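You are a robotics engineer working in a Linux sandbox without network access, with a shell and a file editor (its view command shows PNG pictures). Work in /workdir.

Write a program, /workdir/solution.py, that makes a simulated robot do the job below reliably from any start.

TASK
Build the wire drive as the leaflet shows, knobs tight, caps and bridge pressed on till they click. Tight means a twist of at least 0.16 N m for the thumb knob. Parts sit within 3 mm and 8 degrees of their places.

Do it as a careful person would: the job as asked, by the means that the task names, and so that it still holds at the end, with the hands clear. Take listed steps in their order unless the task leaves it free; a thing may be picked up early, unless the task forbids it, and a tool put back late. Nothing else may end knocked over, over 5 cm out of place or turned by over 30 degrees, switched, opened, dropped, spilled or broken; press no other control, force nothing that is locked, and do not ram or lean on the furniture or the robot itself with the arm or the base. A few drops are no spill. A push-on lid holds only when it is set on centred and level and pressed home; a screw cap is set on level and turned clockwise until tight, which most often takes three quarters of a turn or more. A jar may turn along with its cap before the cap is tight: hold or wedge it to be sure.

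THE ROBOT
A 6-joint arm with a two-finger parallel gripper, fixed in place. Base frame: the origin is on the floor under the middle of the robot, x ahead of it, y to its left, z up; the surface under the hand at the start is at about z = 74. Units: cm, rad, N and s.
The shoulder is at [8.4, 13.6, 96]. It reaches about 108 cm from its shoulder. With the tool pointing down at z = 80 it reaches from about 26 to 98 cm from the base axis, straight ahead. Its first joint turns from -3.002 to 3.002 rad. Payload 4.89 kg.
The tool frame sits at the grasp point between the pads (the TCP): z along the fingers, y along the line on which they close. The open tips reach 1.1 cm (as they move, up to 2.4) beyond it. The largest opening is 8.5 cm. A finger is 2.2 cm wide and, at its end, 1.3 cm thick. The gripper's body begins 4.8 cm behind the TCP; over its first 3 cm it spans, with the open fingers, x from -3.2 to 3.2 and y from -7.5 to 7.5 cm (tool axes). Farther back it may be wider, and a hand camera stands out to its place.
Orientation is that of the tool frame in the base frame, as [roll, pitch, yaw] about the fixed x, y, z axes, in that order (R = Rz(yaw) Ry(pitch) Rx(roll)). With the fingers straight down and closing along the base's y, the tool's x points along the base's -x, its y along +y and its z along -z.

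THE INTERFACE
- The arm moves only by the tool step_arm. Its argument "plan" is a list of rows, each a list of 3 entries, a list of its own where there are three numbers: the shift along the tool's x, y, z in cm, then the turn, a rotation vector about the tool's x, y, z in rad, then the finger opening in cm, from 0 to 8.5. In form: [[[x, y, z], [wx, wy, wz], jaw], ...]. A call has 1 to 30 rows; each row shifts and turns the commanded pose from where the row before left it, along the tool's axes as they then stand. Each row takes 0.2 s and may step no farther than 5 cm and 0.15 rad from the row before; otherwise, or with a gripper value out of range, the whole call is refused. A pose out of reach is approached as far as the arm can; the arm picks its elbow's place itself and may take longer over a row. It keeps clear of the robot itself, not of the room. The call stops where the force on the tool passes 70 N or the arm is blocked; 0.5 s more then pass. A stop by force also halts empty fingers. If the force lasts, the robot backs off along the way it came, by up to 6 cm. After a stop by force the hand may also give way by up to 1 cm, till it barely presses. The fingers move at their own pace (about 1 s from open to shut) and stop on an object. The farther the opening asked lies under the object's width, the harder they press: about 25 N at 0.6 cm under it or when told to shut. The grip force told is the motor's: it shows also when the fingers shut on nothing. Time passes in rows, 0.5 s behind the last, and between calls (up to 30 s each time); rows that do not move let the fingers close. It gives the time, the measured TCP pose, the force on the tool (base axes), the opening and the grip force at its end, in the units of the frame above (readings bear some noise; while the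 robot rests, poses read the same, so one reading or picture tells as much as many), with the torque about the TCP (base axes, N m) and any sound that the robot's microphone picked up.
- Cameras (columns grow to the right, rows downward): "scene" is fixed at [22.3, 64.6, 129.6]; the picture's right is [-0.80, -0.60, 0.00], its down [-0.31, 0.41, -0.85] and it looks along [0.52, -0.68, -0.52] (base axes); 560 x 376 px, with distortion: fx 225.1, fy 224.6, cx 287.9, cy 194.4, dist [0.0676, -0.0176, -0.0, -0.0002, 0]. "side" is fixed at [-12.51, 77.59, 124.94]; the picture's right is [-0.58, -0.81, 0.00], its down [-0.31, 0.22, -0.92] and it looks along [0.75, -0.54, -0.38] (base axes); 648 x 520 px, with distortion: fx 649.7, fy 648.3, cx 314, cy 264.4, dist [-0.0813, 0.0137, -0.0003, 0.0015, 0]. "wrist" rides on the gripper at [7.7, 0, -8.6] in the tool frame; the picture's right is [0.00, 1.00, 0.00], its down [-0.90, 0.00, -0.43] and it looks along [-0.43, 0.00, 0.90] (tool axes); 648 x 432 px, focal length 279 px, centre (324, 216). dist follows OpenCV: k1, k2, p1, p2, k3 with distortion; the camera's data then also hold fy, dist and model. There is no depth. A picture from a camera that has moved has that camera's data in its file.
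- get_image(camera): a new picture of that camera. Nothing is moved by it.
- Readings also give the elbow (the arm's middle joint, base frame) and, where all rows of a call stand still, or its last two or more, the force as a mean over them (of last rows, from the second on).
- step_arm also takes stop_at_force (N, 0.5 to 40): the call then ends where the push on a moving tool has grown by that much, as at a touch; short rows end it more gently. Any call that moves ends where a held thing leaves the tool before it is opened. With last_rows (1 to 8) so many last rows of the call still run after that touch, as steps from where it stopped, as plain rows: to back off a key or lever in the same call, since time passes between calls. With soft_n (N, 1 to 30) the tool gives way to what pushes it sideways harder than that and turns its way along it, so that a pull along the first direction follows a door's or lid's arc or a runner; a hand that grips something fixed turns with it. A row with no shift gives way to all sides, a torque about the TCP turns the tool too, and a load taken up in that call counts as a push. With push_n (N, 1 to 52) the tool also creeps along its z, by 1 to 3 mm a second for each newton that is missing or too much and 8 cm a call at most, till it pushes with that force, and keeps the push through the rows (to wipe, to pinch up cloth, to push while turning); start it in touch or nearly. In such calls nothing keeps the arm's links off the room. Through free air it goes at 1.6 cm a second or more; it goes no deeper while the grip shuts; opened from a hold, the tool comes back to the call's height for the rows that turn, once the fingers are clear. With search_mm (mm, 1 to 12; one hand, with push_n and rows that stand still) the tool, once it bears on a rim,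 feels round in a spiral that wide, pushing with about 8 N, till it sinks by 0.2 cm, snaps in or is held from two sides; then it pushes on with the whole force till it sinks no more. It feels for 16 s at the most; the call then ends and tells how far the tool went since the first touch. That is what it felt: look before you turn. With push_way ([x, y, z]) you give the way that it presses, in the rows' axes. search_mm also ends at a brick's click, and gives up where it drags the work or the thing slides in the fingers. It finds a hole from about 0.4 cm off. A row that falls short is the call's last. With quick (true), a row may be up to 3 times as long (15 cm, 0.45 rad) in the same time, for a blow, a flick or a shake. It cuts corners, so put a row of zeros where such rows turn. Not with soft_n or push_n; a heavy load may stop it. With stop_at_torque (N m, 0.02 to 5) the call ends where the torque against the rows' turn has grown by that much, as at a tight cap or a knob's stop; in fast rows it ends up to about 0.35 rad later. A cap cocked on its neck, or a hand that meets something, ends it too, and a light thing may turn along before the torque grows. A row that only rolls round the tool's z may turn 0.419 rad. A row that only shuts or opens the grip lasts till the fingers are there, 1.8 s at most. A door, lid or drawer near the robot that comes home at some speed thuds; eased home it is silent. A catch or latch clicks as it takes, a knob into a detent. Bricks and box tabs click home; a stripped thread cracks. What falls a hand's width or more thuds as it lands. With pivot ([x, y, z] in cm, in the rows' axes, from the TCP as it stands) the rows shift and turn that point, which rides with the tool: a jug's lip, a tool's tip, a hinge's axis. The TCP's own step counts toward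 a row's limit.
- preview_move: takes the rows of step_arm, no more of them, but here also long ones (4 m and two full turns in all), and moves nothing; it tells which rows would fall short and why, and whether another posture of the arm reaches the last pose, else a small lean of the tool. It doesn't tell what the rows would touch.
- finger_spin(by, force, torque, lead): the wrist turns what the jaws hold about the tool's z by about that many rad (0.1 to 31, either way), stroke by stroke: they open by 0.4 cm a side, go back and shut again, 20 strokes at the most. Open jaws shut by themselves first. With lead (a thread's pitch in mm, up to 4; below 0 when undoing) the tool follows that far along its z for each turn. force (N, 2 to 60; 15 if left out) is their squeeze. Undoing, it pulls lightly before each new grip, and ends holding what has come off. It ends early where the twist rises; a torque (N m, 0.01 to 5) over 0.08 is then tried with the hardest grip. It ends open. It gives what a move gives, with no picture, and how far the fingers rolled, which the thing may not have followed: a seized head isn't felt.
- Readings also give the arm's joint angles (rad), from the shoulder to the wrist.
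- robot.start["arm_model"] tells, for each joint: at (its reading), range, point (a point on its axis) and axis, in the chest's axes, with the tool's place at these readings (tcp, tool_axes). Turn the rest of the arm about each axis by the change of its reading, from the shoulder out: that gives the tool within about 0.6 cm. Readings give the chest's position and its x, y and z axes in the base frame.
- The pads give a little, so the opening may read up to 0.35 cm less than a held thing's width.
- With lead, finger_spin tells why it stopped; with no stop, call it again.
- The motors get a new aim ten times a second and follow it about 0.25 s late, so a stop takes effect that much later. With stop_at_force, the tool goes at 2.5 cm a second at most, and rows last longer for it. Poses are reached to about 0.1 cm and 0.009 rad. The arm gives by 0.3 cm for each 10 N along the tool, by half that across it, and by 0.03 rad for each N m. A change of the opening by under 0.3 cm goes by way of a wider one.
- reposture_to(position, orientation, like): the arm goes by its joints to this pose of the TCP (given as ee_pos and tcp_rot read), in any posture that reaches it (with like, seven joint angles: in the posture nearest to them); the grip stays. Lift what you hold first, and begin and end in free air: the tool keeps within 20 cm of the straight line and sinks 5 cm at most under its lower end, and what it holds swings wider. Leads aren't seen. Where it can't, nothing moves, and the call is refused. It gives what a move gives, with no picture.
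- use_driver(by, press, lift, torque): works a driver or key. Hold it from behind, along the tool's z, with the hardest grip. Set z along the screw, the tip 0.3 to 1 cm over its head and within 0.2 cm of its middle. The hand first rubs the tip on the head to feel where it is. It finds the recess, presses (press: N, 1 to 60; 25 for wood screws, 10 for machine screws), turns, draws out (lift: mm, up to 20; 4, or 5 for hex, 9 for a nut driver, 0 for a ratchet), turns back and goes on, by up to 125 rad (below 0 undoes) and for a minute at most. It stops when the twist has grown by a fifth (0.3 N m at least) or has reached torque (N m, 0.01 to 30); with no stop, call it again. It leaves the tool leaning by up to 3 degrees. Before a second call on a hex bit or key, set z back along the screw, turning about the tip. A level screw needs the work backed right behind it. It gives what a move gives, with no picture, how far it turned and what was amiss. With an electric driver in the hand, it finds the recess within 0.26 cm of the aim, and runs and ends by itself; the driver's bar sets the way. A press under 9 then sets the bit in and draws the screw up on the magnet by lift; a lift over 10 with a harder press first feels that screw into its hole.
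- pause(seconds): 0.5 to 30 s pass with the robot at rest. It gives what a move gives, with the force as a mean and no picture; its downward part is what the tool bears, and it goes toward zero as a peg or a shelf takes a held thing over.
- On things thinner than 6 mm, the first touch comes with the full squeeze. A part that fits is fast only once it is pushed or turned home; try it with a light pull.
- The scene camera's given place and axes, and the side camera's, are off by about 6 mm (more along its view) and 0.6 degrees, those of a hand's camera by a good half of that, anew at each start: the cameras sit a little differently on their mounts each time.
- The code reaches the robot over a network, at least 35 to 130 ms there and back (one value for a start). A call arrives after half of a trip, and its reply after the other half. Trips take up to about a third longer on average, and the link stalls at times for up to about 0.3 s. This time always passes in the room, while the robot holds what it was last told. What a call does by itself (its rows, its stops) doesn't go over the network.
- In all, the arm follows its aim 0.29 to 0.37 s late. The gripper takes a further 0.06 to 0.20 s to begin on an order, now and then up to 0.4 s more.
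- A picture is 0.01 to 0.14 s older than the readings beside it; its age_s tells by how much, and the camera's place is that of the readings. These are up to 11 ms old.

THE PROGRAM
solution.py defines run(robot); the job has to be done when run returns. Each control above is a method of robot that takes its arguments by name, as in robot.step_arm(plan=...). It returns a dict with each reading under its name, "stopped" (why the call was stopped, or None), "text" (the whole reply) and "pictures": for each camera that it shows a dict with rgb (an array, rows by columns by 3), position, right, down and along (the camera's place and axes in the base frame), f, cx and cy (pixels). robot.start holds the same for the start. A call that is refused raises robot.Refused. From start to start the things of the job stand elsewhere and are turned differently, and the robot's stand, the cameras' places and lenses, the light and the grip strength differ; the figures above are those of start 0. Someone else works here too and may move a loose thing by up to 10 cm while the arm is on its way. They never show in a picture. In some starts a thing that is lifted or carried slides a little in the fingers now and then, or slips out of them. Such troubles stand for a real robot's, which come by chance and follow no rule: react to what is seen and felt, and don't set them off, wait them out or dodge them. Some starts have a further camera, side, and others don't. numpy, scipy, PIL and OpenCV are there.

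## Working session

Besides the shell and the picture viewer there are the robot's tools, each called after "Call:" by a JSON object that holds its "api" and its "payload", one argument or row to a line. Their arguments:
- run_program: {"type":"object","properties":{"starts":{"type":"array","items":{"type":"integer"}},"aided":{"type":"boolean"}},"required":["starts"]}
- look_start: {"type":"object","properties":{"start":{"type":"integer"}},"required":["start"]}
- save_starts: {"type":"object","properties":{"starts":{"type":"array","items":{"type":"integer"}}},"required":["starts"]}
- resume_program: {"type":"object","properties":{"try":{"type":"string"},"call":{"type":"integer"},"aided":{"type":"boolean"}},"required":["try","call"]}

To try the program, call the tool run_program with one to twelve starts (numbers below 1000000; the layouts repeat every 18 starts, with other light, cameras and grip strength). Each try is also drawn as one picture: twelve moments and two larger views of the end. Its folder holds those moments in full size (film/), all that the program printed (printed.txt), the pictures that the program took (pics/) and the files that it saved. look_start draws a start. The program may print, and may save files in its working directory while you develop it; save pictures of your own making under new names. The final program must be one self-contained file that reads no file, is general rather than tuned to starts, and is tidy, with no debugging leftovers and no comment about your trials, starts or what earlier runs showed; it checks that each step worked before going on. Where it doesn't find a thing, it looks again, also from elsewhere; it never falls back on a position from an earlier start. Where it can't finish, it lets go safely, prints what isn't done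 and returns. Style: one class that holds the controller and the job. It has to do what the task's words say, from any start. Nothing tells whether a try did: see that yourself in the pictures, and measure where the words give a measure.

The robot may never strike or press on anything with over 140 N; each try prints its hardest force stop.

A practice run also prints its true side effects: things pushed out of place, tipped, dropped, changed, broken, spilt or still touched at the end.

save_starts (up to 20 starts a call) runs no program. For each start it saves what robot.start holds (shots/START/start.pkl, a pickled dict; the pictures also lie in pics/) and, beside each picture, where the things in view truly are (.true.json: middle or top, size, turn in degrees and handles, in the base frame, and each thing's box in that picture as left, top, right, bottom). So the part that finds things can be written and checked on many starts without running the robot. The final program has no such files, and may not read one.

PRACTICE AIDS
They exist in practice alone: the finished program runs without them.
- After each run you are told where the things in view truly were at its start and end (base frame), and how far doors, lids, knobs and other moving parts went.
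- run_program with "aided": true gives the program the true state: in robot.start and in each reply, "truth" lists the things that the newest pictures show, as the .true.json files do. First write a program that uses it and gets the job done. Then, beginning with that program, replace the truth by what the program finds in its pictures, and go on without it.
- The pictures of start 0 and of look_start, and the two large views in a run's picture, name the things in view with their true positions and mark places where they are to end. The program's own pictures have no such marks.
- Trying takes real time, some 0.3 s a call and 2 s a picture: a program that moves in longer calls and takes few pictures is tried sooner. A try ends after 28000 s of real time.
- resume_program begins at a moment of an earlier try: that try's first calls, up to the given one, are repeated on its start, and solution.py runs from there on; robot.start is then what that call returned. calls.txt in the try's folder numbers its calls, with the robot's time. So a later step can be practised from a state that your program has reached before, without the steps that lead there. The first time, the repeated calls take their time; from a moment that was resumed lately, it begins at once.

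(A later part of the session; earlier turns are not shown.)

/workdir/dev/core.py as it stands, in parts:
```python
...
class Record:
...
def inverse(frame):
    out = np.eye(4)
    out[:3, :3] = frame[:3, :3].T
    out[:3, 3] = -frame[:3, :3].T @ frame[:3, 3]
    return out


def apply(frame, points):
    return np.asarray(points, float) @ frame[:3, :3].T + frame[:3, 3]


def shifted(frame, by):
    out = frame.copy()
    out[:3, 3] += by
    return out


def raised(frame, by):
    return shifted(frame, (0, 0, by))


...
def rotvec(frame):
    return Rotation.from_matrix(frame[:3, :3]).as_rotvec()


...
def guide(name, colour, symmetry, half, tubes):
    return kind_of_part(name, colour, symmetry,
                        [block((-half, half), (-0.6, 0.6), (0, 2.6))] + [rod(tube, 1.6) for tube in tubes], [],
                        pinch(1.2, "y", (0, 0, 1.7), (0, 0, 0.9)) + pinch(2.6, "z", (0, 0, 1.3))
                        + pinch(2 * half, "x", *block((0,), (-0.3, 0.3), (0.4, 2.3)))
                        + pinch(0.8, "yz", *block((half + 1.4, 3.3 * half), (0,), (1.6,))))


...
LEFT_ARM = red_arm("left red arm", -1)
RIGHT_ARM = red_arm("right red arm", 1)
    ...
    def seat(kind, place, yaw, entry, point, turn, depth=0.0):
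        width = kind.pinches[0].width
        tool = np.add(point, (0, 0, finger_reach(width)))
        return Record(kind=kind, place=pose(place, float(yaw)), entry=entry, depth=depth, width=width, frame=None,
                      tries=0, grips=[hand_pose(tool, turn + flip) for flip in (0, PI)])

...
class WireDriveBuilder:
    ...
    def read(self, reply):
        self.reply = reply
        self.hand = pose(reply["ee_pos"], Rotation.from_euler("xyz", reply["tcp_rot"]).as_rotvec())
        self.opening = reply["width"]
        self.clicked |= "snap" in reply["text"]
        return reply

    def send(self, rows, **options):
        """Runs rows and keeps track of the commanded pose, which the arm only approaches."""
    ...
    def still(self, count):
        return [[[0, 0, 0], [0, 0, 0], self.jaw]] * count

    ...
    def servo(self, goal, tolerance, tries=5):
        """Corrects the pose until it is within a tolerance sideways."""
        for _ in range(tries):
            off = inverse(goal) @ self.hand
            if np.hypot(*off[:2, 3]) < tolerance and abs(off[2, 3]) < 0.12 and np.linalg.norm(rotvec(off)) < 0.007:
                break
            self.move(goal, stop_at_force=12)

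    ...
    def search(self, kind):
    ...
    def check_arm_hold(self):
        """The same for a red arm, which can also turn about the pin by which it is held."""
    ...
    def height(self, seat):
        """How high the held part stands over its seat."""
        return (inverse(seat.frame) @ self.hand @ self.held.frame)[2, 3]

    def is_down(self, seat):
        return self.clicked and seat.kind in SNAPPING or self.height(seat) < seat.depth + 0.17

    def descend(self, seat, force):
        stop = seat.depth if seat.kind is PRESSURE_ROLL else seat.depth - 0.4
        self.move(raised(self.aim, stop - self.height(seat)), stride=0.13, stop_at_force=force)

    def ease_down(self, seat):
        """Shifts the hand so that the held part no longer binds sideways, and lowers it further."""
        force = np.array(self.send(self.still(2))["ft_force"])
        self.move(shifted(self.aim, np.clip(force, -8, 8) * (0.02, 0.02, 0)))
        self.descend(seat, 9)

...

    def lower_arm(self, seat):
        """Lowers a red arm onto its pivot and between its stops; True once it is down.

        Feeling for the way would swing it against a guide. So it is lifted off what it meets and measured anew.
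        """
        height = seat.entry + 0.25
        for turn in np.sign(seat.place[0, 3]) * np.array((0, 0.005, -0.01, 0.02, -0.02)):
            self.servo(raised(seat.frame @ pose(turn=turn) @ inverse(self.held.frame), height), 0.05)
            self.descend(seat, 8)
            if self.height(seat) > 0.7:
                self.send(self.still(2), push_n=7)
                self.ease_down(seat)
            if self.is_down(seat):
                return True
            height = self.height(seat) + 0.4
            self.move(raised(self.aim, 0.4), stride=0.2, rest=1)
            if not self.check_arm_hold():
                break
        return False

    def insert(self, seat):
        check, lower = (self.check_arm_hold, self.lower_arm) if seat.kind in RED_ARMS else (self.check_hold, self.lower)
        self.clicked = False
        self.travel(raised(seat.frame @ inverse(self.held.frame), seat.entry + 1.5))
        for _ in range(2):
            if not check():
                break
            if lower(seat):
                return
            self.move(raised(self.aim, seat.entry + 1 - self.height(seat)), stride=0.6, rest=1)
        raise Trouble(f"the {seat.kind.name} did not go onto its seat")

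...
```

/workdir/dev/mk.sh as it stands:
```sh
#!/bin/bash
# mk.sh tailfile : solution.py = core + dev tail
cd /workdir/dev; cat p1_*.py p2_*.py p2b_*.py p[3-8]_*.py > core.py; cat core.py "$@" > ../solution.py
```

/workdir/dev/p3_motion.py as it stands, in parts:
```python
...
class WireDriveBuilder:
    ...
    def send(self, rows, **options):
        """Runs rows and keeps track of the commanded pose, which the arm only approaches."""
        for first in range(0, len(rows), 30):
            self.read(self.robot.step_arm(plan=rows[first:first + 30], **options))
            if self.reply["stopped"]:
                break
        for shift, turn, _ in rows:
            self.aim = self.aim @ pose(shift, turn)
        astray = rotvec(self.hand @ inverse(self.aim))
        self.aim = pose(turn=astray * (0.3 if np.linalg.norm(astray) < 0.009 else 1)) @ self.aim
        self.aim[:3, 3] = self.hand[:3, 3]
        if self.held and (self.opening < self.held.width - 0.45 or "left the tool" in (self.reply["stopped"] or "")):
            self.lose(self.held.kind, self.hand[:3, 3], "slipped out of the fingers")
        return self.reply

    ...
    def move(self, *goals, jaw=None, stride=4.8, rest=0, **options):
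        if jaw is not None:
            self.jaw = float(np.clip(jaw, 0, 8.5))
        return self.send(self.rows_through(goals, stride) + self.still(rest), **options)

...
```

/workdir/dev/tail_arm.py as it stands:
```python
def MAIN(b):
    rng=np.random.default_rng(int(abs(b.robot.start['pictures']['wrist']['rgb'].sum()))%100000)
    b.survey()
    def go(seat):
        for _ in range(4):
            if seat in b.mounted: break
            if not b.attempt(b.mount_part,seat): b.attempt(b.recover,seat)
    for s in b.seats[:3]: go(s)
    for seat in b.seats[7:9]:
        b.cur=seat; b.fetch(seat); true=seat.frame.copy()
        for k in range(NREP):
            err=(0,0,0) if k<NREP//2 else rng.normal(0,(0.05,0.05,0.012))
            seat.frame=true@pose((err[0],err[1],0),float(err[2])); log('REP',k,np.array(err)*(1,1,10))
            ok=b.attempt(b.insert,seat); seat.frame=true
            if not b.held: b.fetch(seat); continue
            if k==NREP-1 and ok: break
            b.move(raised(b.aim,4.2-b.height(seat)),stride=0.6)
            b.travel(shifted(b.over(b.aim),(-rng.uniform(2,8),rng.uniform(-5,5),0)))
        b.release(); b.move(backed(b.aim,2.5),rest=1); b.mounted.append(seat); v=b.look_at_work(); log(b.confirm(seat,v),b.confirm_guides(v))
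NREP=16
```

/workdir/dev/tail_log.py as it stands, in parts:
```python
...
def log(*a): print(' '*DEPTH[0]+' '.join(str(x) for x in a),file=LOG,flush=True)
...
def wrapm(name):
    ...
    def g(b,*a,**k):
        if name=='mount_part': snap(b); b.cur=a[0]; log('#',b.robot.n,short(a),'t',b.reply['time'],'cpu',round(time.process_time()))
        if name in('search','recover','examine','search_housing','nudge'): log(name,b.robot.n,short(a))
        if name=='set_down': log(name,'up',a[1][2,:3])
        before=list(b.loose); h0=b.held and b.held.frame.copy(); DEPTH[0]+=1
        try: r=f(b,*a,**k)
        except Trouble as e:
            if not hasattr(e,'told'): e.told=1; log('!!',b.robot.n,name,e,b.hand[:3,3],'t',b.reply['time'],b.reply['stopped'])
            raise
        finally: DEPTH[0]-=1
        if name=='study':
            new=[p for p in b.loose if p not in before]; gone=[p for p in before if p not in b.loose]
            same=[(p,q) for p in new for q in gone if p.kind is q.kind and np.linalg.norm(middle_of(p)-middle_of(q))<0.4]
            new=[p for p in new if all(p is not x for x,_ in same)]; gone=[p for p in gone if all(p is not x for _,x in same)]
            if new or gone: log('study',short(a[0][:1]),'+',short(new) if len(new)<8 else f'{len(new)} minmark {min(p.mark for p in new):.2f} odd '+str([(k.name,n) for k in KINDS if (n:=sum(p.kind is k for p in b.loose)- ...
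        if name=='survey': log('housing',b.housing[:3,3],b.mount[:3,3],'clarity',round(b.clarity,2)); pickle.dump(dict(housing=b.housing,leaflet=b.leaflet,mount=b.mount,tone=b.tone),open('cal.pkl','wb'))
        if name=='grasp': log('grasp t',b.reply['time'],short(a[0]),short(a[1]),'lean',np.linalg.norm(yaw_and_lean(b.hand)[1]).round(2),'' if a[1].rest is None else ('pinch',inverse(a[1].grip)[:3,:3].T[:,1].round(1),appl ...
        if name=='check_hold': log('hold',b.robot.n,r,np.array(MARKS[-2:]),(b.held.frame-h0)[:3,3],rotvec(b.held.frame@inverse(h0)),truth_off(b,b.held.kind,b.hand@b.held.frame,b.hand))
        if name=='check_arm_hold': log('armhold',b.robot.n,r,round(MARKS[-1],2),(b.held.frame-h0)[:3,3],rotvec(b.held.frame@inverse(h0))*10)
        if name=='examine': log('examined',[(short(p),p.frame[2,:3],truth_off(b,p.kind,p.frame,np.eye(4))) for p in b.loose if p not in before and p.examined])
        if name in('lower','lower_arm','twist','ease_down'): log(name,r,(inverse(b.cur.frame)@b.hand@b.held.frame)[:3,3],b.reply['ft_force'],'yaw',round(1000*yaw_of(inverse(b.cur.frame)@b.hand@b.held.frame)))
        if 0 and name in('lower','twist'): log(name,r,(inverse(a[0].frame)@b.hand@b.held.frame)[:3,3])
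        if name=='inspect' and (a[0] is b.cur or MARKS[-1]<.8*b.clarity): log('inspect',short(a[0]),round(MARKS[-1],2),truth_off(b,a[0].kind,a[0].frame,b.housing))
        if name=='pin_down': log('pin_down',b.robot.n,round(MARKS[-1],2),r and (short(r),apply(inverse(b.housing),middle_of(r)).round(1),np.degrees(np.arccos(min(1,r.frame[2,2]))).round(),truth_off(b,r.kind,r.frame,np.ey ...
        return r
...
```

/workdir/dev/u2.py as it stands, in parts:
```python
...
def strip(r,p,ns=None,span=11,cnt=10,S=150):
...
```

```bash
cd /workdir/runs; ls -d 02*; sed -e 's/step_arm //' 026*/log.txt | cut -c1-170 | sed -n '20,260p'
```

```text
020_start67
020_start68
020_start69
020_start70
021_start80
021_start81
021_start82
021_start83
021_start84
021_start85
021_start86
021_start87
022_start91
022_start92
022_start93
022_start94
023_start91
024_start120
024_start121
024_start122
024_start123
024_start124
024_start125
024_start126
024_start127
024_start128
024_start129
026_start130
 inspect <middle guide 0.0> 0.83 
# 110 [<outlet guide 11.2>] t 233.4 cpu 48
  grasp t 246.4 <outlet guide [ 71.6 -32.8  75.3] up1.0 m1.68> {opening=2.60 mark=2.34 width=1.20} lean 0.0  w 1.19 38.5 
  hold 119 True [0.6  0.64] [-0. -0. -0.] [ 0.  0. -0.] 
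   . 125 {'stop_at_force': 8} [ 0.01 -0.03  0.02] F [-0.3, 0.8, -0.1] w 1.19 touch 
  lower True [ 0.01 -0.03  0.02] [-0.3, 0.8, -0.1] yaw -1
 inspect <outlet guide 11.2> 0.7 
 inspect <outlet guide 11.2> 0.7 
 grasp t 295.8 <left red arm [67.  17.9 74.7] up1.0 m2.05> {opening=2.38 mark=2.38 width=0.98} lean 0.01  w 1.02 42.9 
REP 0 [0 0 0]
 armhold 146 True 0.77 [-0.09 -0.    0.05] [-0.   -0.21 -0.03]
  . 152 {'stop_at_force': 8} [-0.01 -0.03  0.39] F [0.1, 0.0, 1.0] w 1.02 touch 
  armhold 154 True 0.71 [-0.1   0.02 -0.03] [ 0.   -0.03 -0.28]
  . 156 {'stop_at_force': 8} [ 0.01 -0.02 -0.03] F [0.3, -0.5, 0.7] w 1.02 touch 
 lower_arm True [ 0.01 -0.02 -0.03] [0.3, -0.5, 0.7] yaw -7
REP 1 [0 0 0]
 armhold 160 True 0.78 [-0.08  0.01 -0.02] [-0.   -0.15 -0.19]
  . 163 {'stop_at_force': 8} [ 0.02 -0.1   0.44] F [-0.6, 0.5, 0.2] w 1.02 touch 
  armhold 165 True 0.77 [-0.12  0.04 -0.03] [ 0.    0.14 -0.45]
  . 168 {'stop_at_force': 8} [ 0.01 -0.12 -0.02] F [0.5, 0.8, 0.4] w 1.02 touch 
 lower_arm True [ 0.01 -0.12 -0.02] [0.5, 0.8, 0.4] yaw -9
REP 2 [0 0 0]
 armhold 172 True 0.77 [-0.19  0.05 -0.01] [ 0.   -0.21 -0.45]
  . 175 {'stop_at_force': 8} [ 0.04 -0.13  0.43] F [-0.2, -0.3, -0.8] w 0.96 touch 
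  armhold 177 True 0.78 [-0.13  0.06 -0.04] [ 0.    0.03 -0.42]
  . 179 {'stop_at_force': 8} [0.01 0.05 0.05] F [-0.2, 0.5, 0.2] w 0.96 touch 
 lower_arm True [0.01 0.05 0.05] [-0.2, 0.5, 0.2] yaw -1
REP 3 [0 0 0]
 armhold 183 True 0.82 [ 0.01 -0.    0.03] [ 0.   -0.03  0.03]
  . 187 {'stop_at_force': 8} [-0.02  0.12  0.49] F [-0.8, -0.6, -1.3] w 1.03 touch 
  armhold 189 True 0.76 [ 0.11 -0.04  0.01] [-0.    0.04  0.3 ]
  . 192 {'stop_at_force': 8} [ 0.02 -0.07 -0.08] F [0.8, 0.3, -0.2] w 0.96 touch 
 lower_arm True [ 0.02 -0.07 -0.08] [0.8, 0.3, -0.2] yaw -7
REP 4 [0 0 0]
 armhold 196 True 0.8 [-0.15  0.06 -0.04] [-0.   -0.18 -0.42]
  . 199 {'stop_at_force': 8} [-0.04  0.16  0.64] F [-0.9, -0.4, -0.6] w 0.99 touch 
  armhold 201 True 0.76 [ 0.14 -0.06  0.01] [-0.    0.07  0.4 ]
 lower_arm True [ 0.01 -0.   -0.03] [-1.4, 2.8, 6.2] yaw -5
REP 5 [0 0 0]
 armhold 207 True 0.79 [-0.06  0.02 -0.04] [-0.   -0.1  -0.19]
  . 212 {'stop_at_force': 8} [-0.01  0.01 -0.04] F [0.3, 1.0, -0.1] w 0.95 touch 
 lower_arm True [-0.01  0.01 -0.04] [0.3, 1.0, -0.1] yaw -1
REP 6 [0 0 0]
 armhold 216 True 0.79 [-0.02  0.   -0.01] [-0.   -0.1  -0.01]
  . 221 {'stop_at_force': 8} [-0.06  0.1  -0.02] F [-3.6, -0.5, 1.6] w 1.0 touch 
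 lower_arm True [-0.06  0.1  -0.02] [-3.6, -0.5, 1.6] yaw 8
REP 7 [0 0 0]
 armhold 225 True 0.76 [ 0.1  -0.04  0.02] [-0.   -0.01  0.28]
  . 231 {'stop_at_force': 8} [-0.05  0.09 -0.02] F [-0.9, 0.1, -0.2] w 1.0 touch 
 lower_arm True [-0.05  0.09 -0.02] [-0.9, 0.1, -0.2] yaw 6
REP 8 [ 0.    0.01 -0.17]
 armhold 235 True 0.8 [ 0.06 -0.02 -0.03] [-0.   -0.04  0.14]
  . 240 {'stop_at_force': 8} [-0.04 -0.06 -0.04] F [0.6, 0.2, 0.0] w 1.0 touch 
 lower_arm True [-0.04 -0.06 -0.04] [0.6, 0.2, 0.0] yaw -1
REP 9 [ 0.03  0.01 -0.14]
 armhold 244 True 0.79 [-0.08  0.02 -0.03] [-0.   -0.14 -0.18]
  . 250 {'stop_at_force': 8} [-0.02  0.05  2.83] F [-0.1, 1.0, 0.0] w 1.0 touch 
  . 251 {'push_n': 7} [-0.01  0.02  2.82] F [-0.1, 5.9, 7.5] w 1.0  
   . 254 {'stop_at_force': 9} [-0.04 -0.1  -0.05] F [0.0, -0.5, 0.5] w 0.95 touch 
  ease_down None [-0.04 -0.1  -0.05] [0.0, -0.5, 0.5] yaw -5
 lower_arm True [-0.04 -0.1  -0.05] [0.0, -0.5, 0.5] yaw -5
REP 10 [-0.12 -0.08 -0.12]
 armhold 258 True 0.8 [-0.1   0.03 -0.03] [ 0.   -0.12 -0.25]
  . 263 {'stop_at_force': 8} [ 0.08 -0.05 -0.03] F [0.8, -1.1, 0.3] w 0.95 touch 
 lower_arm True [ 0.08 -0.05 -0.03] [0.8, -1.1, 0.3] yaw 2
REP 11 [ 0.03  0.01 -0.01]
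 armhold 267 True 0.81 [-0.15  0.06 -0.03] [-0.   -0.15 -0.4 ]
  . 272 {'stop_at_force': 8} [-0.02 -0.08 -0.03] F [-0.4, 0.0, 0.5] w 1.01 touch 
 lower_arm True [-0.02 -0.08 -0.03] [-0.4, 0.0, 0.5] yaw 0
REP 12 [-0.04  0.06  0.02]
 armhold 276 True 0.8 [-0.11  0.05 -0.02] [ 0.   -0.1  -0.29]
  . 278 {'stop_at_force': 8} [0.02 0.06 2.83] F [0.4, 0.2, 0.4] w 1.01 touch 
  . 279 {'push_n': 7} [0.02 0.05 2.82] F [-0.6, 3.9, 7.1] w 1.01  
   . 282 {'stop_at_force': 9} [ 0.01  0.   -0.05] F [-0.8, 0.0, 0.2] w 1.01 touch 
  ease_down None [ 0.01  0.   -0.05] [-0.8, 0.0, 0.2] yaw 2
 lower_arm True [ 0.01  0.   -0.05] [-0.8, 0.0, 0.2] yaw 2
REP 13 [ 0.02  0.02 -0.11]
 armhold 286 True 0.8 [ 0.02 -0.01 -0.  ] [-0.   -0.04  0.07]
  . 290 {'stop_at_force': 8} [-0.02  0.12  0.62] F [-1.4, 0.4, -0.5] w 0.94 touch 
  armhold 292 True 0.79 [ 0.08 -0.04 -0.03] [-0.    0.03  0.25]
  . 294 {'stop_at_force': 8} [-0.02 -0.01 -0.02] F [-1.5, 1.9, 0.4] w 0.94 touch 
 lower_arm True [-0.02 -0.01 -0.02] [-1.5, 1.9, 0.4] yaw -2
REP 14 [-0.03  0.06  0.08]
 armhold 298 True 0.8 [0.   0.   0.02] [-0.   -0.08 -0.01]
  . 304 {'stop_at_force': 8} [0.05 0.06 2.86] F [1.0, 1.2, 0.2] w 0.94 touch 
  . 305 {'push_n': 7} [0.03 0.03 2.83] F [1.1, 1.9, 3.6] w 0.94  
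   . 308 {'stop_at_force': 9} [ 0.02  0.04 -0.02] F [-0.3, 0.5, 0.6] w 0.94 touch 
  ease_down None [ 0.02  0.04 -0.02] [-0.3, 0.5, 0.6] yaw 2
 lower_arm True [ 0.02  0.04 -0.02] [-0.3, 0.5, 0.6] yaw 2
REP 15 [-0.01  0.05 -0.1 ]
 armhold 312 True 0.8 [ 0.06 -0.02 -0.01] [-0.    0.02  0.14]
  . 318 {'stop_at_force': 8} [-0.06  0.02  2.76] F [0.7, -0.7, -0.7] w 0.94 touch 
  . 319 {'push_n': 7} [-0.07  0.02  2.25] F [-0.2, 0.2, -0.5] w 0.94  
   . 322 {'stop_at_force': 9} [-0.06  0.03  0.56] F [-3.2, -2.7, 0.4] w 0.94 touch 
  ease_down None [-0.06  0.03  0.56] [-3.2, -2.7, 0.4] yaw 0
  armhold 324 True 0.79 [ 0.07 -0.03 -0.02] [0.   0.07 0.18]
  . 326 {'stop_at_force': 8} [-0.03 -0.04  0.47] F [0.3, -0.7, -1.7] w 0.94 touch 
  armhold 328 True 0.79 [-0.02  0.   -0.01] [-0.   -0.07 -0.03]
  . 330 {'stop_at_force': 8} [ 0.03  0.01 -0.  ] F [-0.1, -0.4, 0.6] w 0.94 touch 
 lower_arm True [ 0.03  0.01 -0.  ] [-0.1, -0.4, 0.6] yaw 9
inspect <left red arm -1.3> 0.78 
True True
 study [pic343] + [<right red arm [ 76.2 -28.5  74.7] up1.0 m2.06>] - [<right red arm [ 79.4 -23.2  74.7] up1.0 m2.02>]
 grasp t 645.1 <right red arm [ 76.2 -28.5  74.7] up1.0 m2.06> {opening=2.38 mark=2.37 width=0.98} lean 0.0  w 0.99 42.9 
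REP 0 [0 0 0]
 armhold 353 True 0.82 [-0.04  0.    0.05] [-0.   -0.14 -0.04]
  . 357 {'stop_at_force': 8} [-0.05 -0.1   0.49] F [0.6, 0.5, 0.4] w 0.99 touch 
  armhold 359 True 0.8 [-0.11 -0.02 -0.04] [-0.   -0.08  0.3 ]
  . 362 {'stop_at_force': 8} [-0.01 -0.01 -0.05] F [1.0, 0.2, 0.1] w 0.99 touch 
 lower_arm True [-0.01 -0.01 -0.05] [1.0, 0.2, 0.1] yaw 7
REP 1 [0 0 0]
 armhold 366 True 0.82 [-0.05 -0.    0.02] [ 0.   -0.08  0.06]
  . 372 {'stop_at_force': 8} [-0.05 -0.11  0.46] F [0.1, 0.0, 0.0] w 0.99 touch 
  armhold 374 True 0.77 [-0.18 -0.06 -0.04] [-0.   -0.03  0.54]
  . 378 {'stop_at_force': 8} [ 0.   -0.05 -0.02] F [0.6, 1.3, 0.9] w 0.99 touch 
 lower_arm True [ 0.   -0.05 -0.02] [0.6, 1.3, 0.9] yaw 3
REP 2 [0 0 0]
 armhold 382 True 0.83 [-0.07 -0.02  0.  ] [-0.   -0.08  0.16]
  . 384 {'stop_at_force': 8} [-0.04  0.06 -0.03] F [-0.4, -0.1, 0.1] w 0.99 touch 
 lower_arm True [-0.04  0.06 -0.03] [-0.4, -0.1, 0.1] yaw 3
REP 3 [0 0 0]
 armhold 388 True 0.82 [-0.01 -0.    0.  ] [ 0.   -0.03  0.02]
  . 394 {'stop_at_force': 8} [-0.    0.04 -0.05] F [1.1, 0.5, 1.0] w 0.99 touch 
 lower_arm True [-0.    0.04 -0.05] [1.1, 0.5, 1.0] yaw 1
REP 4 [0 0 0]
 armhold 398 True 0.83 [-0.03 -0.01 -0.  ] [ 0.   -0.04  0.07]
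  . 404 {'stop_at_force': 8} [ 0.01  0.04 -0.05] F [-0.4, 1.8, 0.4] w 0.99 touch 
 lower_arm True [ 0.01  0.04 -0.05] [-0.4, 1.8, 0.4] yaw 4
REP 5 [0 0 0]
 armhold 408 True 0.85 [ 0.    0.   -0.02] [ 0.    0.03 -0.02]
  . 412 {'stop_at_force': 8} [-0.05  0.09 -0.05] F [-2.5, -1.0, -0.1] w 0.99 touch 
 lower_arm True [-0.05  0.09 -0.05] [-2.5, -1.0, -0.1] yaw 4
REP 6 [0 0 0]
 armhold 416 True 0.83 [ 0.02  0.   -0.  ] [-0.    0.01 -0.03]
  . 420 {'stop_at_force': 8} [-0.04  0.04 -0.03] F [0.4, 0.1, 0.5] w 0.99 touch 
 lower_arm True [-0.04  0.04 -0.03] [0.4, 0.1, 0.5] yaw -2
REP 7 [0 0 0]
 armhold 424 True 0.85 [-0.01 -0.01  0.  ] [ 0.   -0.01  0.04]
  . 427 {'stop_at_force': 8} [-0.06  0.07  0.35] F [-2.1, -1.9, -1.6] w 0.99 touch 
  armhold 429 True 0.8 [ 0.02  0.01 -0.01] [-0.    0.   -0.04]
 lower_arm True [-0.02  0.07 -0.02] [-0.6, 1.4, 4.3] yaw 4
REP 8 [ 0.05  0.09 -0.21]
 armhold 437 True 0.85 [-0.02 -0.01  0.01] [0.   0.03 0.06]
  . 443 {'stop_at_force': 8} [-0.11 -0.04  0.35] F [2.3, -1.3, -0.6] w 0.99 touch 
  armhold 445 True 0.79 [-0.09 -0.05 -0.  ] [-0.    0.1   0.37]
  . 451 {'stop_at_force': 8} [-0.01  0.07  0.02] F [-0.9, 3.6, 0.6] w 0.99 touch 
 lower_arm True [-0.01  0.07  0.02] [-0.9, 3.6, 0.6] yaw 3
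REP 9 [0.02 0.   0.02]
 armhold 455 True 0.81 [0.08 0.04 0.02] [-0.    0.04 -0.3 ]
  . 458 {'stop_at_force': 8} [-0.02  0.   -0.02] F [0.5, 0.8, 0.4] w 0.99 touch 
 lower_arm True [-0.02  0.   -0.02] [0.5, 0.8, 0.4] yaw -1
REP 10 [ 0.09 -0.06  0.06]
 armhold 462 True 0.82 [-0.05 -0.02 -0.  ] [-0.    0.02  0.16]
  . 465 {'stop_at_force': 8} [ 0.06 -0.06  2.86] F [-0.2, 0.6, -0.2] w 0.99 touch 
  . 466 {'push_n': 7} [-0.04  0.02  2.76] F [1.4, 1.4, 3.2] w 0.99  
   . 469 {'stop_at_force': 9} [-0.11 -0.05 -0.05] F [2.7, 4.8, -1.8] w 0.99 touch 
  ease_down None [-0.11 -0.05 -0.05] [2.7, 4.8, -1.8] yaw -1
 lower_arm True [-0.11 -0.05 -0.05] [2.7, 4.8, -1.8] yaw -1
REP 11 [-0.01  0.01  0.15]
 armhold 473 True 0.83 [-0.16 -0.04 -0.05] [ 0.   -0.29  0.29]
  . 479 {'stop_at_force': 8} [-0.06  0.1   2.79] F [-0.1, 0.0, -0.5] w 0.99 touch 
  . 480 {'push_n': 7} [-0.05  0.1   2.77] F [-1.1, -1.6, 6.9] w 0.99  
   . 483 {'stop_at_force': 9} [-0.06  0.04  0.46] F [-0.9, -0.4, -1.3] w 0.97 touch 
  ease_down None [-0.06  0.04  0.46] [-0.9, -0.4, -1.3] yaw -1
  armhold 485 True 0.78 [-0.03 -0.01 -0.02] [ 0.   -0.1   0.05]
  . 489 {'stop_at_force': 8} [-0.   -0.03 -0.08] F [1.1, 0.2, 1.3] w 0.97 touch 
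 lower_arm True [-0.   -0.03 -0.08] [1.1, 0.2, 1.3] yaw 7
REP 12 [-0.14  0.06 -0.08]
 armhold 493 True 0.82 [-0.06 -0.02 -0.01] [-0.   -0.08  0.17]
  . 499 {'stop_at_force': 8} [ 0.1   0.03 -0.04] F [0.8, -0.3, 0.3] w 0.97 touch 
 lower_arm True [ 0.1   0.03 -0.04] [0.8, -0.3, 0.3] yaw -2
REP 13 [-0.04 -0.03 -0.12]
 armhold 503 True 0.78 [ 0.02  0.01 -0.01] [ 0.   -0.01 -0.04]
  . 505 {'stop_at_force': 8} [0.05 0.13 0.42] F [-0.2, 2.2, -1.3] w 1.0 touch 
  armhold 507 True 0.78 [ 0.05  0.04 -0.01] [-0.   -0.11 -0.25]
  . 510 {'stop_at_force': 8} [-0.03 -0.13  0.4 ] F [2.0, 0.1, 0.3] w 1.02 touch 
  armhold 512 True 0.78 [-0.17 -0.08 -0.03] [ 0.   -0.06  0.53]
  . 516 {'stop_at_force': 8} [-0.   -0.05  0.52] F [1.5, -0.4, -0.4] w 0.99 touch 
  armhold 518 True 0.78 [-0.12 -0.06  0.  ] [ 0.   -0.    0.36]
  . 521 {'stop_at_force': 8} [ 0.02 -0.05 -0.07] F [0.1, -0.1, 0.2] w 0.99 touch 
 lower_arm True [ 0.02 -0.05 -0.07] [0.1, -0.1, 0.2] yaw 18
REP 14 [-0.04 -0.05 -0.06]
 armhold 525 True 0.82 [-0.08 -0.03 -0.01] [-0.   -0.13  0.19]
  . 528 {'stop_at_force': 8} [-0.02  0.04  0.37] F [2.7, 0.0, -1.2] w 0.99 touch 
  armhold 530 True 0.75 [-0.11 -0.07 -0.02] [-0.    0.06  0.36]
  . 533 {'stop_at_force': 8} [-0.   -0.13  0.44] F [1.8, 0.2, -0.9] w 0.99 touch 
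  armhold 535 True 0.79 [-0.22 -0.14  0.02] [-0.    0.01  0.7 ]
  . 537 {'stop_at_force': 8} [0.01 0.02 0.33] F [0.3, 0.5, -0.6] w 0.99 touch 
  armhold 539 True 0.76 [-0.13 -0.11  0.02] [-0.    0.14  0.5 ]
  . 541 {'stop_at_force': 8} [-0.01 -0.03  0.31] F [0.8, -0.3, -0.3] w 0.99 touch 
  armhold 543 True 0.72 [-0.12 -0.12  0.05] [-0.01  0.25  0.55]
  . 547 {'stop_at_force': 8} [-0.02  0.06  0.33] F [0.9, 0.5, 0.6] w 0.99 touch 
  armhold 549 True 0.75 [-0.11 -0.13  0.06] [-0.    0.24  0.54]
 lower_arm False [0.02 0.13 0.56] [1.3, -1.1, -4.5] yaw -76
 armhold 551 True 0.69 [-0.   -0.04  0.08] [-0.    0.24  0.16]
  . 557 {'stop_at_force': 8} [ 0.1  -0.05  1.44] F [1.2, -2.1, 0.1] w 0.96 touch 
  . 558 {'push_n': 7} [ 0.08 -0.06  1.45] F [1.1, -2.1, 4.1] w 0.96  
   . 561 {'stop_at_force': 9} [ 0.08 -0.13  1.36] F [0.7, -2.6, 0.5] w 0.96 touch 
  ease_down None [ 0.08 -0.13  1.36] [0.7, -2.6, 0.5] yaw -3
  armhold 563 True 0.61 [-0.33 -0.27 -0.08] [ 0.   -0.54  0.96]
  . 569 {'stop_at_force': 8} [-0.02  0.06  0.25] F [2.5, -3.8, -2.0] w 1.01 touch 
  armhold 571 True 0.58 [-0.12 -0.26  0.16] [-0.    0.31  0.88]
  . 577 {'stop_at_force': 8} [0.09 0.2  0.4 ] F [0.0, 4.2, -2.3] w 1.01 touch 
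  armhold 579 False 0.49 [0.15 0.18 0.36] [ 0.    0.18 -0.63]
 lower_arm False [ 0.06 -0.08  0.46] [-0.6, 6.0, -2.9] yaw 51
 !! 580 insert the right red arm did not go onto its seat [58.37  5.25 85.1 ] t 1003.9 None
REP 15 [-0.01 -0.02 -0.19]
 armhold 584 False 0.5 [-0.24 -0.18 -0.17] [ 0.01 -0.22  0.58]
 !! 584 insert the right red arm did not go onto its seat [58.6   5.33 85.92] t 1008.2 None
 pin_down 606 0.24 None
 !! 606 inspect the right red arm is not on its seat [62.11  4.96 92.51] t 1055.2 None
False True
END 4 t 1055.2 cpu 72
```

```bash
cd /workdir/dev; cat ed.py; python - <<'E'
import re
s=open('p6_mount.py').read()
a=s.index('    def lower_arm(self, seat):'); b=s.index('    def insert(self, seat):')
new='''    def swing(self, seat):
        """Slides a red arm off the stop on which it rests, under a light push and hardly farther than it is off."""
        off = apply(inverse(seat.frame) @ self.hand @ self.held.frame, seat.kind.middle * (1, 0, 0))[1]
        step = -0.025 * np.sign(off) * seat.frame[:3, 1] @ self.hand[:3, :3]
        for _ in range(2 + int(abs(off) / 0.1)):
            self.send([[step.tolist(), [0, 0, 0], self.jaw]] * 3, push_n=3.5)
            if self.height(seat) < 0.2:
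                return self.ease_down(seat)

    def lower_arm(self, seat):
        """Lowers a red arm onto its pivot and between its stops, with no blind search that could knock a guide."""
        self.servo(raised(seat.frame @ inverse(self.held.frame), seat.entry + 0.25), 0.05)
        self.descend(seat, 8)
        if self.height(seat) > 0.8:
            self.send(self.still(2), push_n=7)
            self.ease_down(seat)
        for _ in range(4):
            if not self.is_down(seat) and self.height(seat) < 0.8 and self.check_arm_hold():
                self.swing(seat)
        return self.is_down(seat)

'''
open('p6_mount.py','w').write(s[:a]+new+s[b:])
t=open('tail_log.py').read()
t=t.replace("if name=='check_arm_hold': log('armhold',b.robot.n,r,round(MARKS[-1],2),(b.held.frame-h0)[:3,3],rotvec(b.held.frame@inverse(h0))*10)",
"if name=='check_arm_hold': log('armhold',b.robot.n,r,round(MARKS[-1],2),(b.held.frame-h0)[:3,3],rotvec(b.held.frame@inverse(h0))*10,'off',apply(inverse(b.cur.frame)@b.hand@b.held.frame,b.held.kind.middle*(1,0,0))[1].round(2))")
open('tail_log.py','w').write(t)
t=open('tail_arm.py').read()
t=t.replace("err=(0,0,0) if k<NREP//2 else rng.normal(0,(0.05,0.05,0.012))","err=(0,0,0) if k<NREP//4 else rng.normal(0,(0.05,0.05,0.015))")
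open('tail_arm.py','w').write(t)
E
bash mk.sh tail_log.py tail_arm.py; python -c "
from core import *
print(LEFT_ARM.middle, RIGHT_ARM.middle)"
```

```text
def sub(f,a,b):
    s=open(f).read(); assert s.count(a)==1,(f,a,s.count(a)); open(f,'w').write(s.replace(a,b))
[-4.09001529 -0.22374261  0.75033263] [ 4.09001529 -0.22374261  0.75033263]
```

Call:
{"api": "run_program", "payload": {
  "starts": [130,126]
}}

```text
start 130: the program ran to its end; ended at 1198 s after 735 calls; force stops 0; side effects: none; picture: runs/027_start130/film.png
truly, at the start (base frame, cm): inlet guide middle [41.5, 23.4, 75.3], turned 123.0 degrees; middle guide middle [69.8, 6.4, 75.3], turned 54.0 degrees; outlet guide middle [72.5, -32.8, 75.3], turned -5.0 degrees; drive roll middle [46.9, 40.2, 74.6], turned 169.0 degrees; left red arm middle [66.8, 17.6, 75.7], turned -110.0 degrees; pressure roll middle [62.2, 38.7, 74.6], turned 179.0 degrees; tensioner middle [43.2, 65.5, 74.9], turned 90.0 degrees; drive roll middle [56.1, -16.0, 74.6], turned -76.0 degrees; right red arm middle [79.3, -22.8, 75.7], turned -64.0 degrees; pressure roll middle [69.5, -9.5, 74.6], turned 80.0 degrees; tensioner middle [56.1, -30.3, 74.9], turned 169.0 degrees; thumb knob middle [49.9, 14.1, 75.0], turned -108.0 degrees; yellow cap middle [51.7, 37.6, 74.6], turned 95.0 degrees; thumb knob middle [61.8, -13.1, 75.0], turned 159.0 degrees; yellow cap middle [47.0, 3.4, 74.6], turned -166.0 degrees; green bridge middle [64.8, 30.8, 74.8], turned -75.0 degrees
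truly, at the end (base frame, cm): inlet guide middle [56.7, 19.9, 78.3], turned -90.0 degrees; middle guide middle [56.7, 10.0, 78.3], turned 90.0 degrees; outlet guide middle [56.7, 0.1, 78.3], turned 90.0 degrees; drive roll middle [46.9, 40.2, 74.6], turned 169.0 degrees; left red arm middle [59.2, 15.0, 78.7], turned -91.0 degrees; pressure roll middle [62.2, 38.7, 74.6], turned 179.0 degrees; tensioner middle [43.2, 65.5, 74.9], turned 90.0 degrees; drive roll middle [56.1, -16.0, 74.6], turned -76.0 degrees; right red arm middle [54.5, 9.2, 80.4], turned -91.0 degrees; pressure roll middle [69.5, -9.5, 74.6], turned 80.0 degrees; tensioner middle [56.1, -30.3, 74.9], turned 169.0 degrees; thumb knob middle [49.9, 14.1, 75.0], turned -108.0 degrees; yellow cap middle [51.7, 37.6, 74.6], turned 95.0 degrees; thumb knob middle [61.8, -13.1, 75.0], turned 159.0 degrees; yellow cap middle [47.0, 3.4, 74.6], turned -166.0 degrees; green bridge middle [64.8, 30.8, 74.8], turned -75.0 degrees
the left red arm did not go onto its seat
the right red arm did not go onto its seat
the right red arm is not on its seat

start 126: the program ran to its end; ended at 948 s after 542 calls; force stops 0; side effects: none; picture: runs/027_start126/film.png
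truly, at the start (base frame, cm): inlet guide middle [74.4, 53.7, 75.3], turned -41.0 degrees; middle guide middle [63.3, 2.7, 75.3], turned -35.0 degrees; outlet guide middle [74.5, 19.0, 75.3], turned 164.0 degrees; drive roll middle [44.7, 41.6, 74.6], turned -28.0 degrees; left red arm middle [73.4, 30.6, 75.7], turned 8.0 degrees; pressure roll middle [63.2, 52.4, 74.6], turned -133.0 degrees; tensioner middle [58.0, 45.1, 74.9], turned 90.0 degrees; drive roll middle [47.5, -12.1, 74.6], turned 169.0 degrees; right red arm middle [49.1, 25.4, 75.7], turned 57.0 degrees; pressure roll middle [76.8, -6.3, 74.6], turned 83.0 degrees; tensioner middle [70.7, -20.9, 74.9], turned 161.0 degrees; thumb knob middle [85.1, 47.3, 75.0], turned -97.0 degrees; yellow cap middle [60.6, 37.6, 74.6], turned -60.0 degrees; thumb knob middle [56.3, -7.5, 75.0], turned 23.0 degrees; yellow cap middle [58.6, -2.8, 74.6], turned -95.0 degrees; green bridge middle [78.2, 43.1, 74.8], turned -159.0 degrees
truly, at the end (base frame, cm): inlet guide middle [61.7, 29.9, 78.3], turned -90.0 degrees; middle guide middle [61.7, 20.0, 78.3], turned -90.0 degrees; outlet guide middle [61.7, 10.1, 78.3], turned 91.0 degrees; drive roll middle [44.7, 41.6, 74.6], turned -28.0 degrees; left red arm middle [64.3, 25.0, 78.7], turned -90.0 degrees; pressure roll middle [63.2, 52.4, 74.6], turned -133.0 degrees; tensioner middle [58.0, 45.1, 74.9], turned 90.0 degrees; drive roll middle [47.5, -12.1, 74.6], turned 169.0 degrees; right red arm middle [64.2, 15.0, 78.7], turned -90.0 degrees; pressure roll middle [76.8, -6.3, 74.6], turned 83.0 degrees; tensioner middle [70.7, -20.9, 74.9], turned 161.0 degrees; thumb knob middle [85.1, 47.3, 75.0], turned -97.0 degrees; yellow cap middle [60.6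, 37.6, 74.6], turned -60.0 degrees; thumb knob middle [56.3, -7.5, 75.0], turned 23.0 degrees; yellow cap middle [58.6, -2.8, 74.6], turned -95.0 degrees; green bridge middle [78.2, 43.1, 74.8], turned -159.0 degrees
the right red arm did not go onto its seat
```

```bash
cd /workdir/runs; cat > ../dev/rep.py <<'E'
import sys,re,glob
for d in sorted(glob.glob(f'/workdir/runs/{sys.argv[1]}*')):
    print(d); cur=None; out=[]
    for l in open(d+'/log.txt'):
        l=l.strip()
        if l.startswith('REP'):
            if cur: out.append(cur)
            cur=l[:7].strip()+':'
        elif cur is None: continue
        elif l.startswith('armhold'): w=l.split(); cur+=f' H{w[1]}({w[3]},{w[-1]})'
        elif l.startswith('.') and '} [' in l:
            m=re.search(r"\{(.*?)\} \[(.*?)\] F \[(.*?)\]",l)
            if m:
                p=[float(x) for x in m[2].split()]; k='p' if 'push' in m[1] else 'd'
                cur+=f' {k}[{p[1]:.2f} {p[2]:.2f}]'
        elif l.startswith('lower_arm'): cur+=' '+l.split()[1]
        elif l.startswith(('!!','grasp')): cur+=' '+l[:50]
    out.append(cur)
    for o in out:
        if len(sys.argv)>2 or o.count('H')>1 or 'False' in o: print(o)
E
python ../dev/rep.py 027
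```

```text
/workdir/runs/027_start126
REP 1 [: H147(0.76,-0.0) d[-0.05 0.22] H154(0.51,-0.02) H155(0.52,-0.0) H156(0.51,0.0) H157(0.52,0.01) False H159(0.77,-0.16) d[-0.08 -0.06] True
REP 4 [: H183(0.78,-0.14) d[0.02 0.48] H187(0.6,0.04) p[-0.01 0.45] p[-0.02 0.30] H190(0.66,0.02) p[-0.03 0.02] d[-0.06 -0.01] True
REP 9 [: H234(0.77,-0.18) d[0.02 2.80] p[0.04 2.29] d[0.02 0.48] H244(0.76,0.02) p[-0.01 0.49] p[-0.03 0.38] H247(0.76,0.01) p[-0.07 0.04] d[-0.11 0.00] True
REP 13: H277(0.81,0.0) d[0.03 0.37] H281(0.81,0.04) p[0.05 0.18] True
REP 14: H289(0.81,-0.01) d[0.02 0.48] H294(0.68,0.01) p[-0.00 0.51] p[-0.02 0.49] H297(0.68,-0.01) p[-0.03 0.48] p[-0.03 0.48] H300(0.69,-0.03) p[-0.02 0.47] p[-0.02 0.47] H303(0.67,-0.02) p[0.12 0.36] p[0.12 0.16] d[0.13 -0.05] True
REP 7 [: H397(0.82,0.15) d[-0.12 0.39] H404(0.67,-0.15) p[-0.05 0.41] p[0.02 0.41] p[0.04 0.40] H408(0.62,-0.04) p[0.18 0.31] p[0.20 0.03] d[0.15 -0.07] True
REP 13: H456(0.8,-0.01) d[0.14 0.25] H460(0.59,0.14) p[0.08 0.31] p[0.08 0.32] p[0.07 0.32] H464(0.6,0.09) p[0.07 0.34] p[-0.05 0.38] H467(0.65,-0.14) p[-0.12 0.56] p[-0.12 0.53] p[-0.12 0.53] H471(0.59,-0.09) p[0.00 0.43] p[0.02 0.42] False H475(0.8,0.14) d[0.10 0.30] H482(0.61,0.09) p[0.10 0.34] p[0.09 0.36] H485(0.64,0.07) p[0.07 0.37] p[0.08 0.38] H488(0.62,0.06) p[0.07 0.39] p[-0.02 0.39] H491(0.61,-0.09) p[-0.01 0.44] p[-0.01 0.45] False !! 494 insert the right red arm did not go onto it
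REP 14: H498(0.77,-0.03) d[-0.08 0.41] H504(0.61,-0.09) p[0.06 0.45] p[0.04 0.43] H507(0.63,-0.06) p[0.06 0.43] p[0.05 0.43] H510(0.62,-0.06) p[0.19 0.35] p[0.29 0.11] d[0.24 -0.04] True
REP 15: H519(0.82,0.13) d[-0.11 0.47] H522(0.67,-0.12) p[-0.04 0.51] p[-0.05 0.50] p[0.08 0.38] H526(0.71,0.05) p[0.02 0.24] p[0.02 -0.00] True
/workdir/runs/027_start130
REP 1 [: H162(0.81,0.04) d[-0.02 0.38] H166(0.59,-0.05) p[0.06 0.42] p[0.06 0.40] H169(0.59,-0.04) p[0.06 0.41] p[0.06 0.41] H172(0.59,-0.05) p[0.13 0.28] p[0.14 0.18] d[0.17 -0.00] True
REP 2 [: H181(0.81,0.25) d[-0.11 2.93] p[-0.11 2.93] d[-0.15 0.38] H192(0.6,-0.09) p[-0.01 0.47] p[0.01 0.46] H195(0.62,-0.03) p[0.08 0.43] p[0.13 0.33] H198(0.65,0.06) p[0.20 0.03] True
REP 4 [: H216(0.8,0.08) d[-0.13 2.91] p[-0.19 2.91] d[-0.17 2.62] False H225(0.61,0.08) d[-0.01 2.05] p[0.06 1.98] d[0.04 0.04] True
REP 5 [: H239(0.79,0.13) d[0.05 0.33] H245(0.61,0.04) p[0.06 0.43] p[0.05 0.42] H248(0.63,0.03) p[-0.01 0.40] p[-0.01 0.40] H251(0.63,-0.06) p[0.08 0.38] p[0.08 0.39] H254(0.61,-0.06) p[0.08 0.37] p[0.07 0.38] False H258(0.76,0.01) d[-0.03 2.84] p[-0.05 2.84] d[0.00 2.80] False !! 269 insert the left red arm did not go onto its
REP 6 [: H273(0.74,-0.0) d[0.16 0.39] H276(0.69,0.21) p[0.14 0.41] p[0.13 0.41] p[0.08 0.23] p[0.09 -0.06] d[0.08 -0.09] True
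REP 8 [: H294(0.8,-0.1) d[0.01 0.38] H301(0.8,0.03) p[0.08 0.18] d[0.06 -0.02] True
REP 10: H319(0.8,0.09) d[-0.08 2.86] p[-0.12 2.89] d[-0.08 0.43] H329(0.64,-0.11) p[0.01 0.48] p[0.01 0.48] p[0.04 0.48] H333(0.64,-0.09) p[0.03 0.46] p[0.04 0.45] H336(0.67,-0.06) p[0.19 0.27] p[0.20 0.16] d[0.18 -0.01] True
REP 12: H355(0.78,0.19) d[0.07 2.77] p[0.08 2.30] d[0.07 0.58] H363(0.73,0.1) p[0.01 0.61] p[0.00 0.61] p[-0.00 0.59] H367(0.74,0.08) p[0.00 0.57] p[-0.02 0.54] H370(0.74,0.05) p[-0.03 0.52] p[-0.07 0.51] H373(0.78,-0.09) p[-0.04 0.47] p[-0.03 0.32] False H377(0.78,-0.28) True
REP 15: H399(0.86,0.06) d[-0.07 0.47] H404(0.81,-0.07) p[-0.02 0.08] d[-0.04 -0.05] True grasp t 730.6 <right red arm [ 79.4 -23.2  74.7] u
REP 1 [: H435(0.82,-0.05) d[-0.08 0.45] H441(0.65,-0.06) p[0.01 0.49] p[0.01 0.48] H444(0.67,-0.03) p[0.02 0.46] p[0.11 0.36] H447(0.73,0.05) p[0.11 0.24] p[0.06 0.14] d[0.06 -0.01] True
REP 3 [: H464(0.83,0.07) d[0.11 0.43] H468(0.72,0.11) p[0.05 0.15] d[0.05 -0.02] True
REP 5 [: H486(0.82,-0.18) d[0.19 2.90] p[0.21 2.87] d[0.20 2.68] False H495(0.8,0.24) d[0.01 0.45] H499(0.69,0.04) p[0.05 0.41] p[0.04 0.40] H502(0.68,0.04) p[0.01 0.32] p[-0.01 0.22] H505(0.74,-0.04) p[0.01 0.10] d[0.02 -0.06] True
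REP 7 [: H523(0.8,0.04) d[-0.02 0.48] H530(0.7,-0.01) p[0.09 0.51] p[0.09 0.51] H533(0.67,0.02) p[0.12 0.51] p[0.13 0.52] H536(0.66,0.03) p[0.13 0.52] p[0.13 0.52] H539(0.67,0.02) p[0.12 0.54] p[0.11 0.54] False H543(0.8,-0.24) d[-0.05 0.49] H547(0.79,-0.04) p[0.12 0.54] p[0.12 0.53] H550(0.78,-0.03) p[0.14 0.53] p[0.15 0.53] H553(0.74,-0.01) p[0.16 0.53] p[0.31 0.47] H556(0.79,0.17) p[0.17 0.38] p[0.16 0.29] p[0.12 0.18] d[0.13 -0.03] True
REP 8 [: H566(0.82,-0.03) d[0.07 2.84] p[0.06 2.83] d[0.03 2.63] False H577(0.83,0.06) d[-0.02 0.46] H580(0.75,-0.05) p[0.03 0.49] p[0.02 0.48] H583(0.72,-0.05) p[0.02 0.50] p[0.15 0.47] H586(0.82,0.12) p[0.04 0.29] p[-0.03 0.13] True
REP 11: H611(0.85,-0.03) d[0.01 0.49] H616(0.78,-0.01) p[0.08 0.50] p[0.09 0.50] H619(0.76,-0.0) p[0.10 0.50] p[0.10 0.50] H622(0.78,0.01) p[0.11 0.51] p[0.11 0.53] H625(0.77,0.02) p[0.11 0.53] p[0.10 0.54] False H629(0.83,0.01) d[0.01 0.38] H635(0.73,-0.04) p[0.05 0.39] p[0.04 0.39] H638(0.74,-0.05) p[0.06 0.36] p[0.07 0.37] H641(0.76,-0.02) p[0.20 0.33] p[0.22 0.30] H644(0.76,0.14) p[0.13 0.24] p[0.11 0.13] d[0.13 -0.04] True
REP 15: H683(0.84,0.29) d[0.17 0.58] H687(0.78,0.18) p[0.12 0.60] p[0.11 0.58] p[0.10 0.58] H691(0.8,0.16) p[0.08 0.57] p[0.04 0.54] p[0.00 0.50] H695(0.73,0.07) p[0.03 0.45] p[0.00 0.35] H698(0.75,-0.01) p[0.13 0.35] p[0.10 0.27] False H702(0.81,-0.14) d[0.18 2.81] p[0.17 2.81] d[0.23 2.73] False !! 713 insert the right red arm did not go onto it !! 735 inspect the right red arm is not on its sea
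```

```bash
cd /workdir/dev; python - <<'E'
s=open('p6_mount.py').read()
a=s.index('    def swing(self, seat):'); b=s.index('    def insert(self, seat):')
new='''    def lower_arm(self, seat):
        """Lowers a red arm onto its pivot and between its stops; True once it is down.

        Feeling for the way could swing it against a guide. So it is lifted off a stop that it meets, and a picture
        tells how far the hand has to swing it about the pivot.
        """
        self.servo(raised(seat.frame @ inverse(self.held.frame), seat.entry + 0.25), 0.05)
        self.descend(seat, 8)
        for _ in range(2):
            if self.height(seat) > seat.entry - 0.6:
                self.send(self.still(2), push_n=7)
                self.ease_down(seat)
        for _ in range(6):
            if self.is_down(seat) or self.height(seat) > seat.entry - 0.6:
                break
            self.move(raised(self.aim, 1.0), raised(self.aim, 0.5), stride=0.3, rest=1)
            if not self.check_arm_hold():
                break
            off = apply(inverse(seat.frame) @ self.hand @ self.held.frame, seat.kind.middle * (1.7, 0, 0))[1]
            swung = shifted(self.aim, -0.65 * off * seat.frame[:3, 1])
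            self.move(raised(swung, -0.2), raised(swung, -0.4 - self.height(seat)), stride=0.13, stop_at_force=8)
        return self.is_down(seat)

'''
open('p6_mount.py','w').write(s[:a]+new+s[b:])
t=open('tail_log.py').read()
t=t.replace("b.held.kind.middle*(1,0,0))[1].round(2))","b.held.kind.middle*(1.7,0,0))[1].round(2))")
open('tail_log.py','w').write(t)
E
bash mk.sh tail_log.py tail_arm.py
```

```text
(no output)
```

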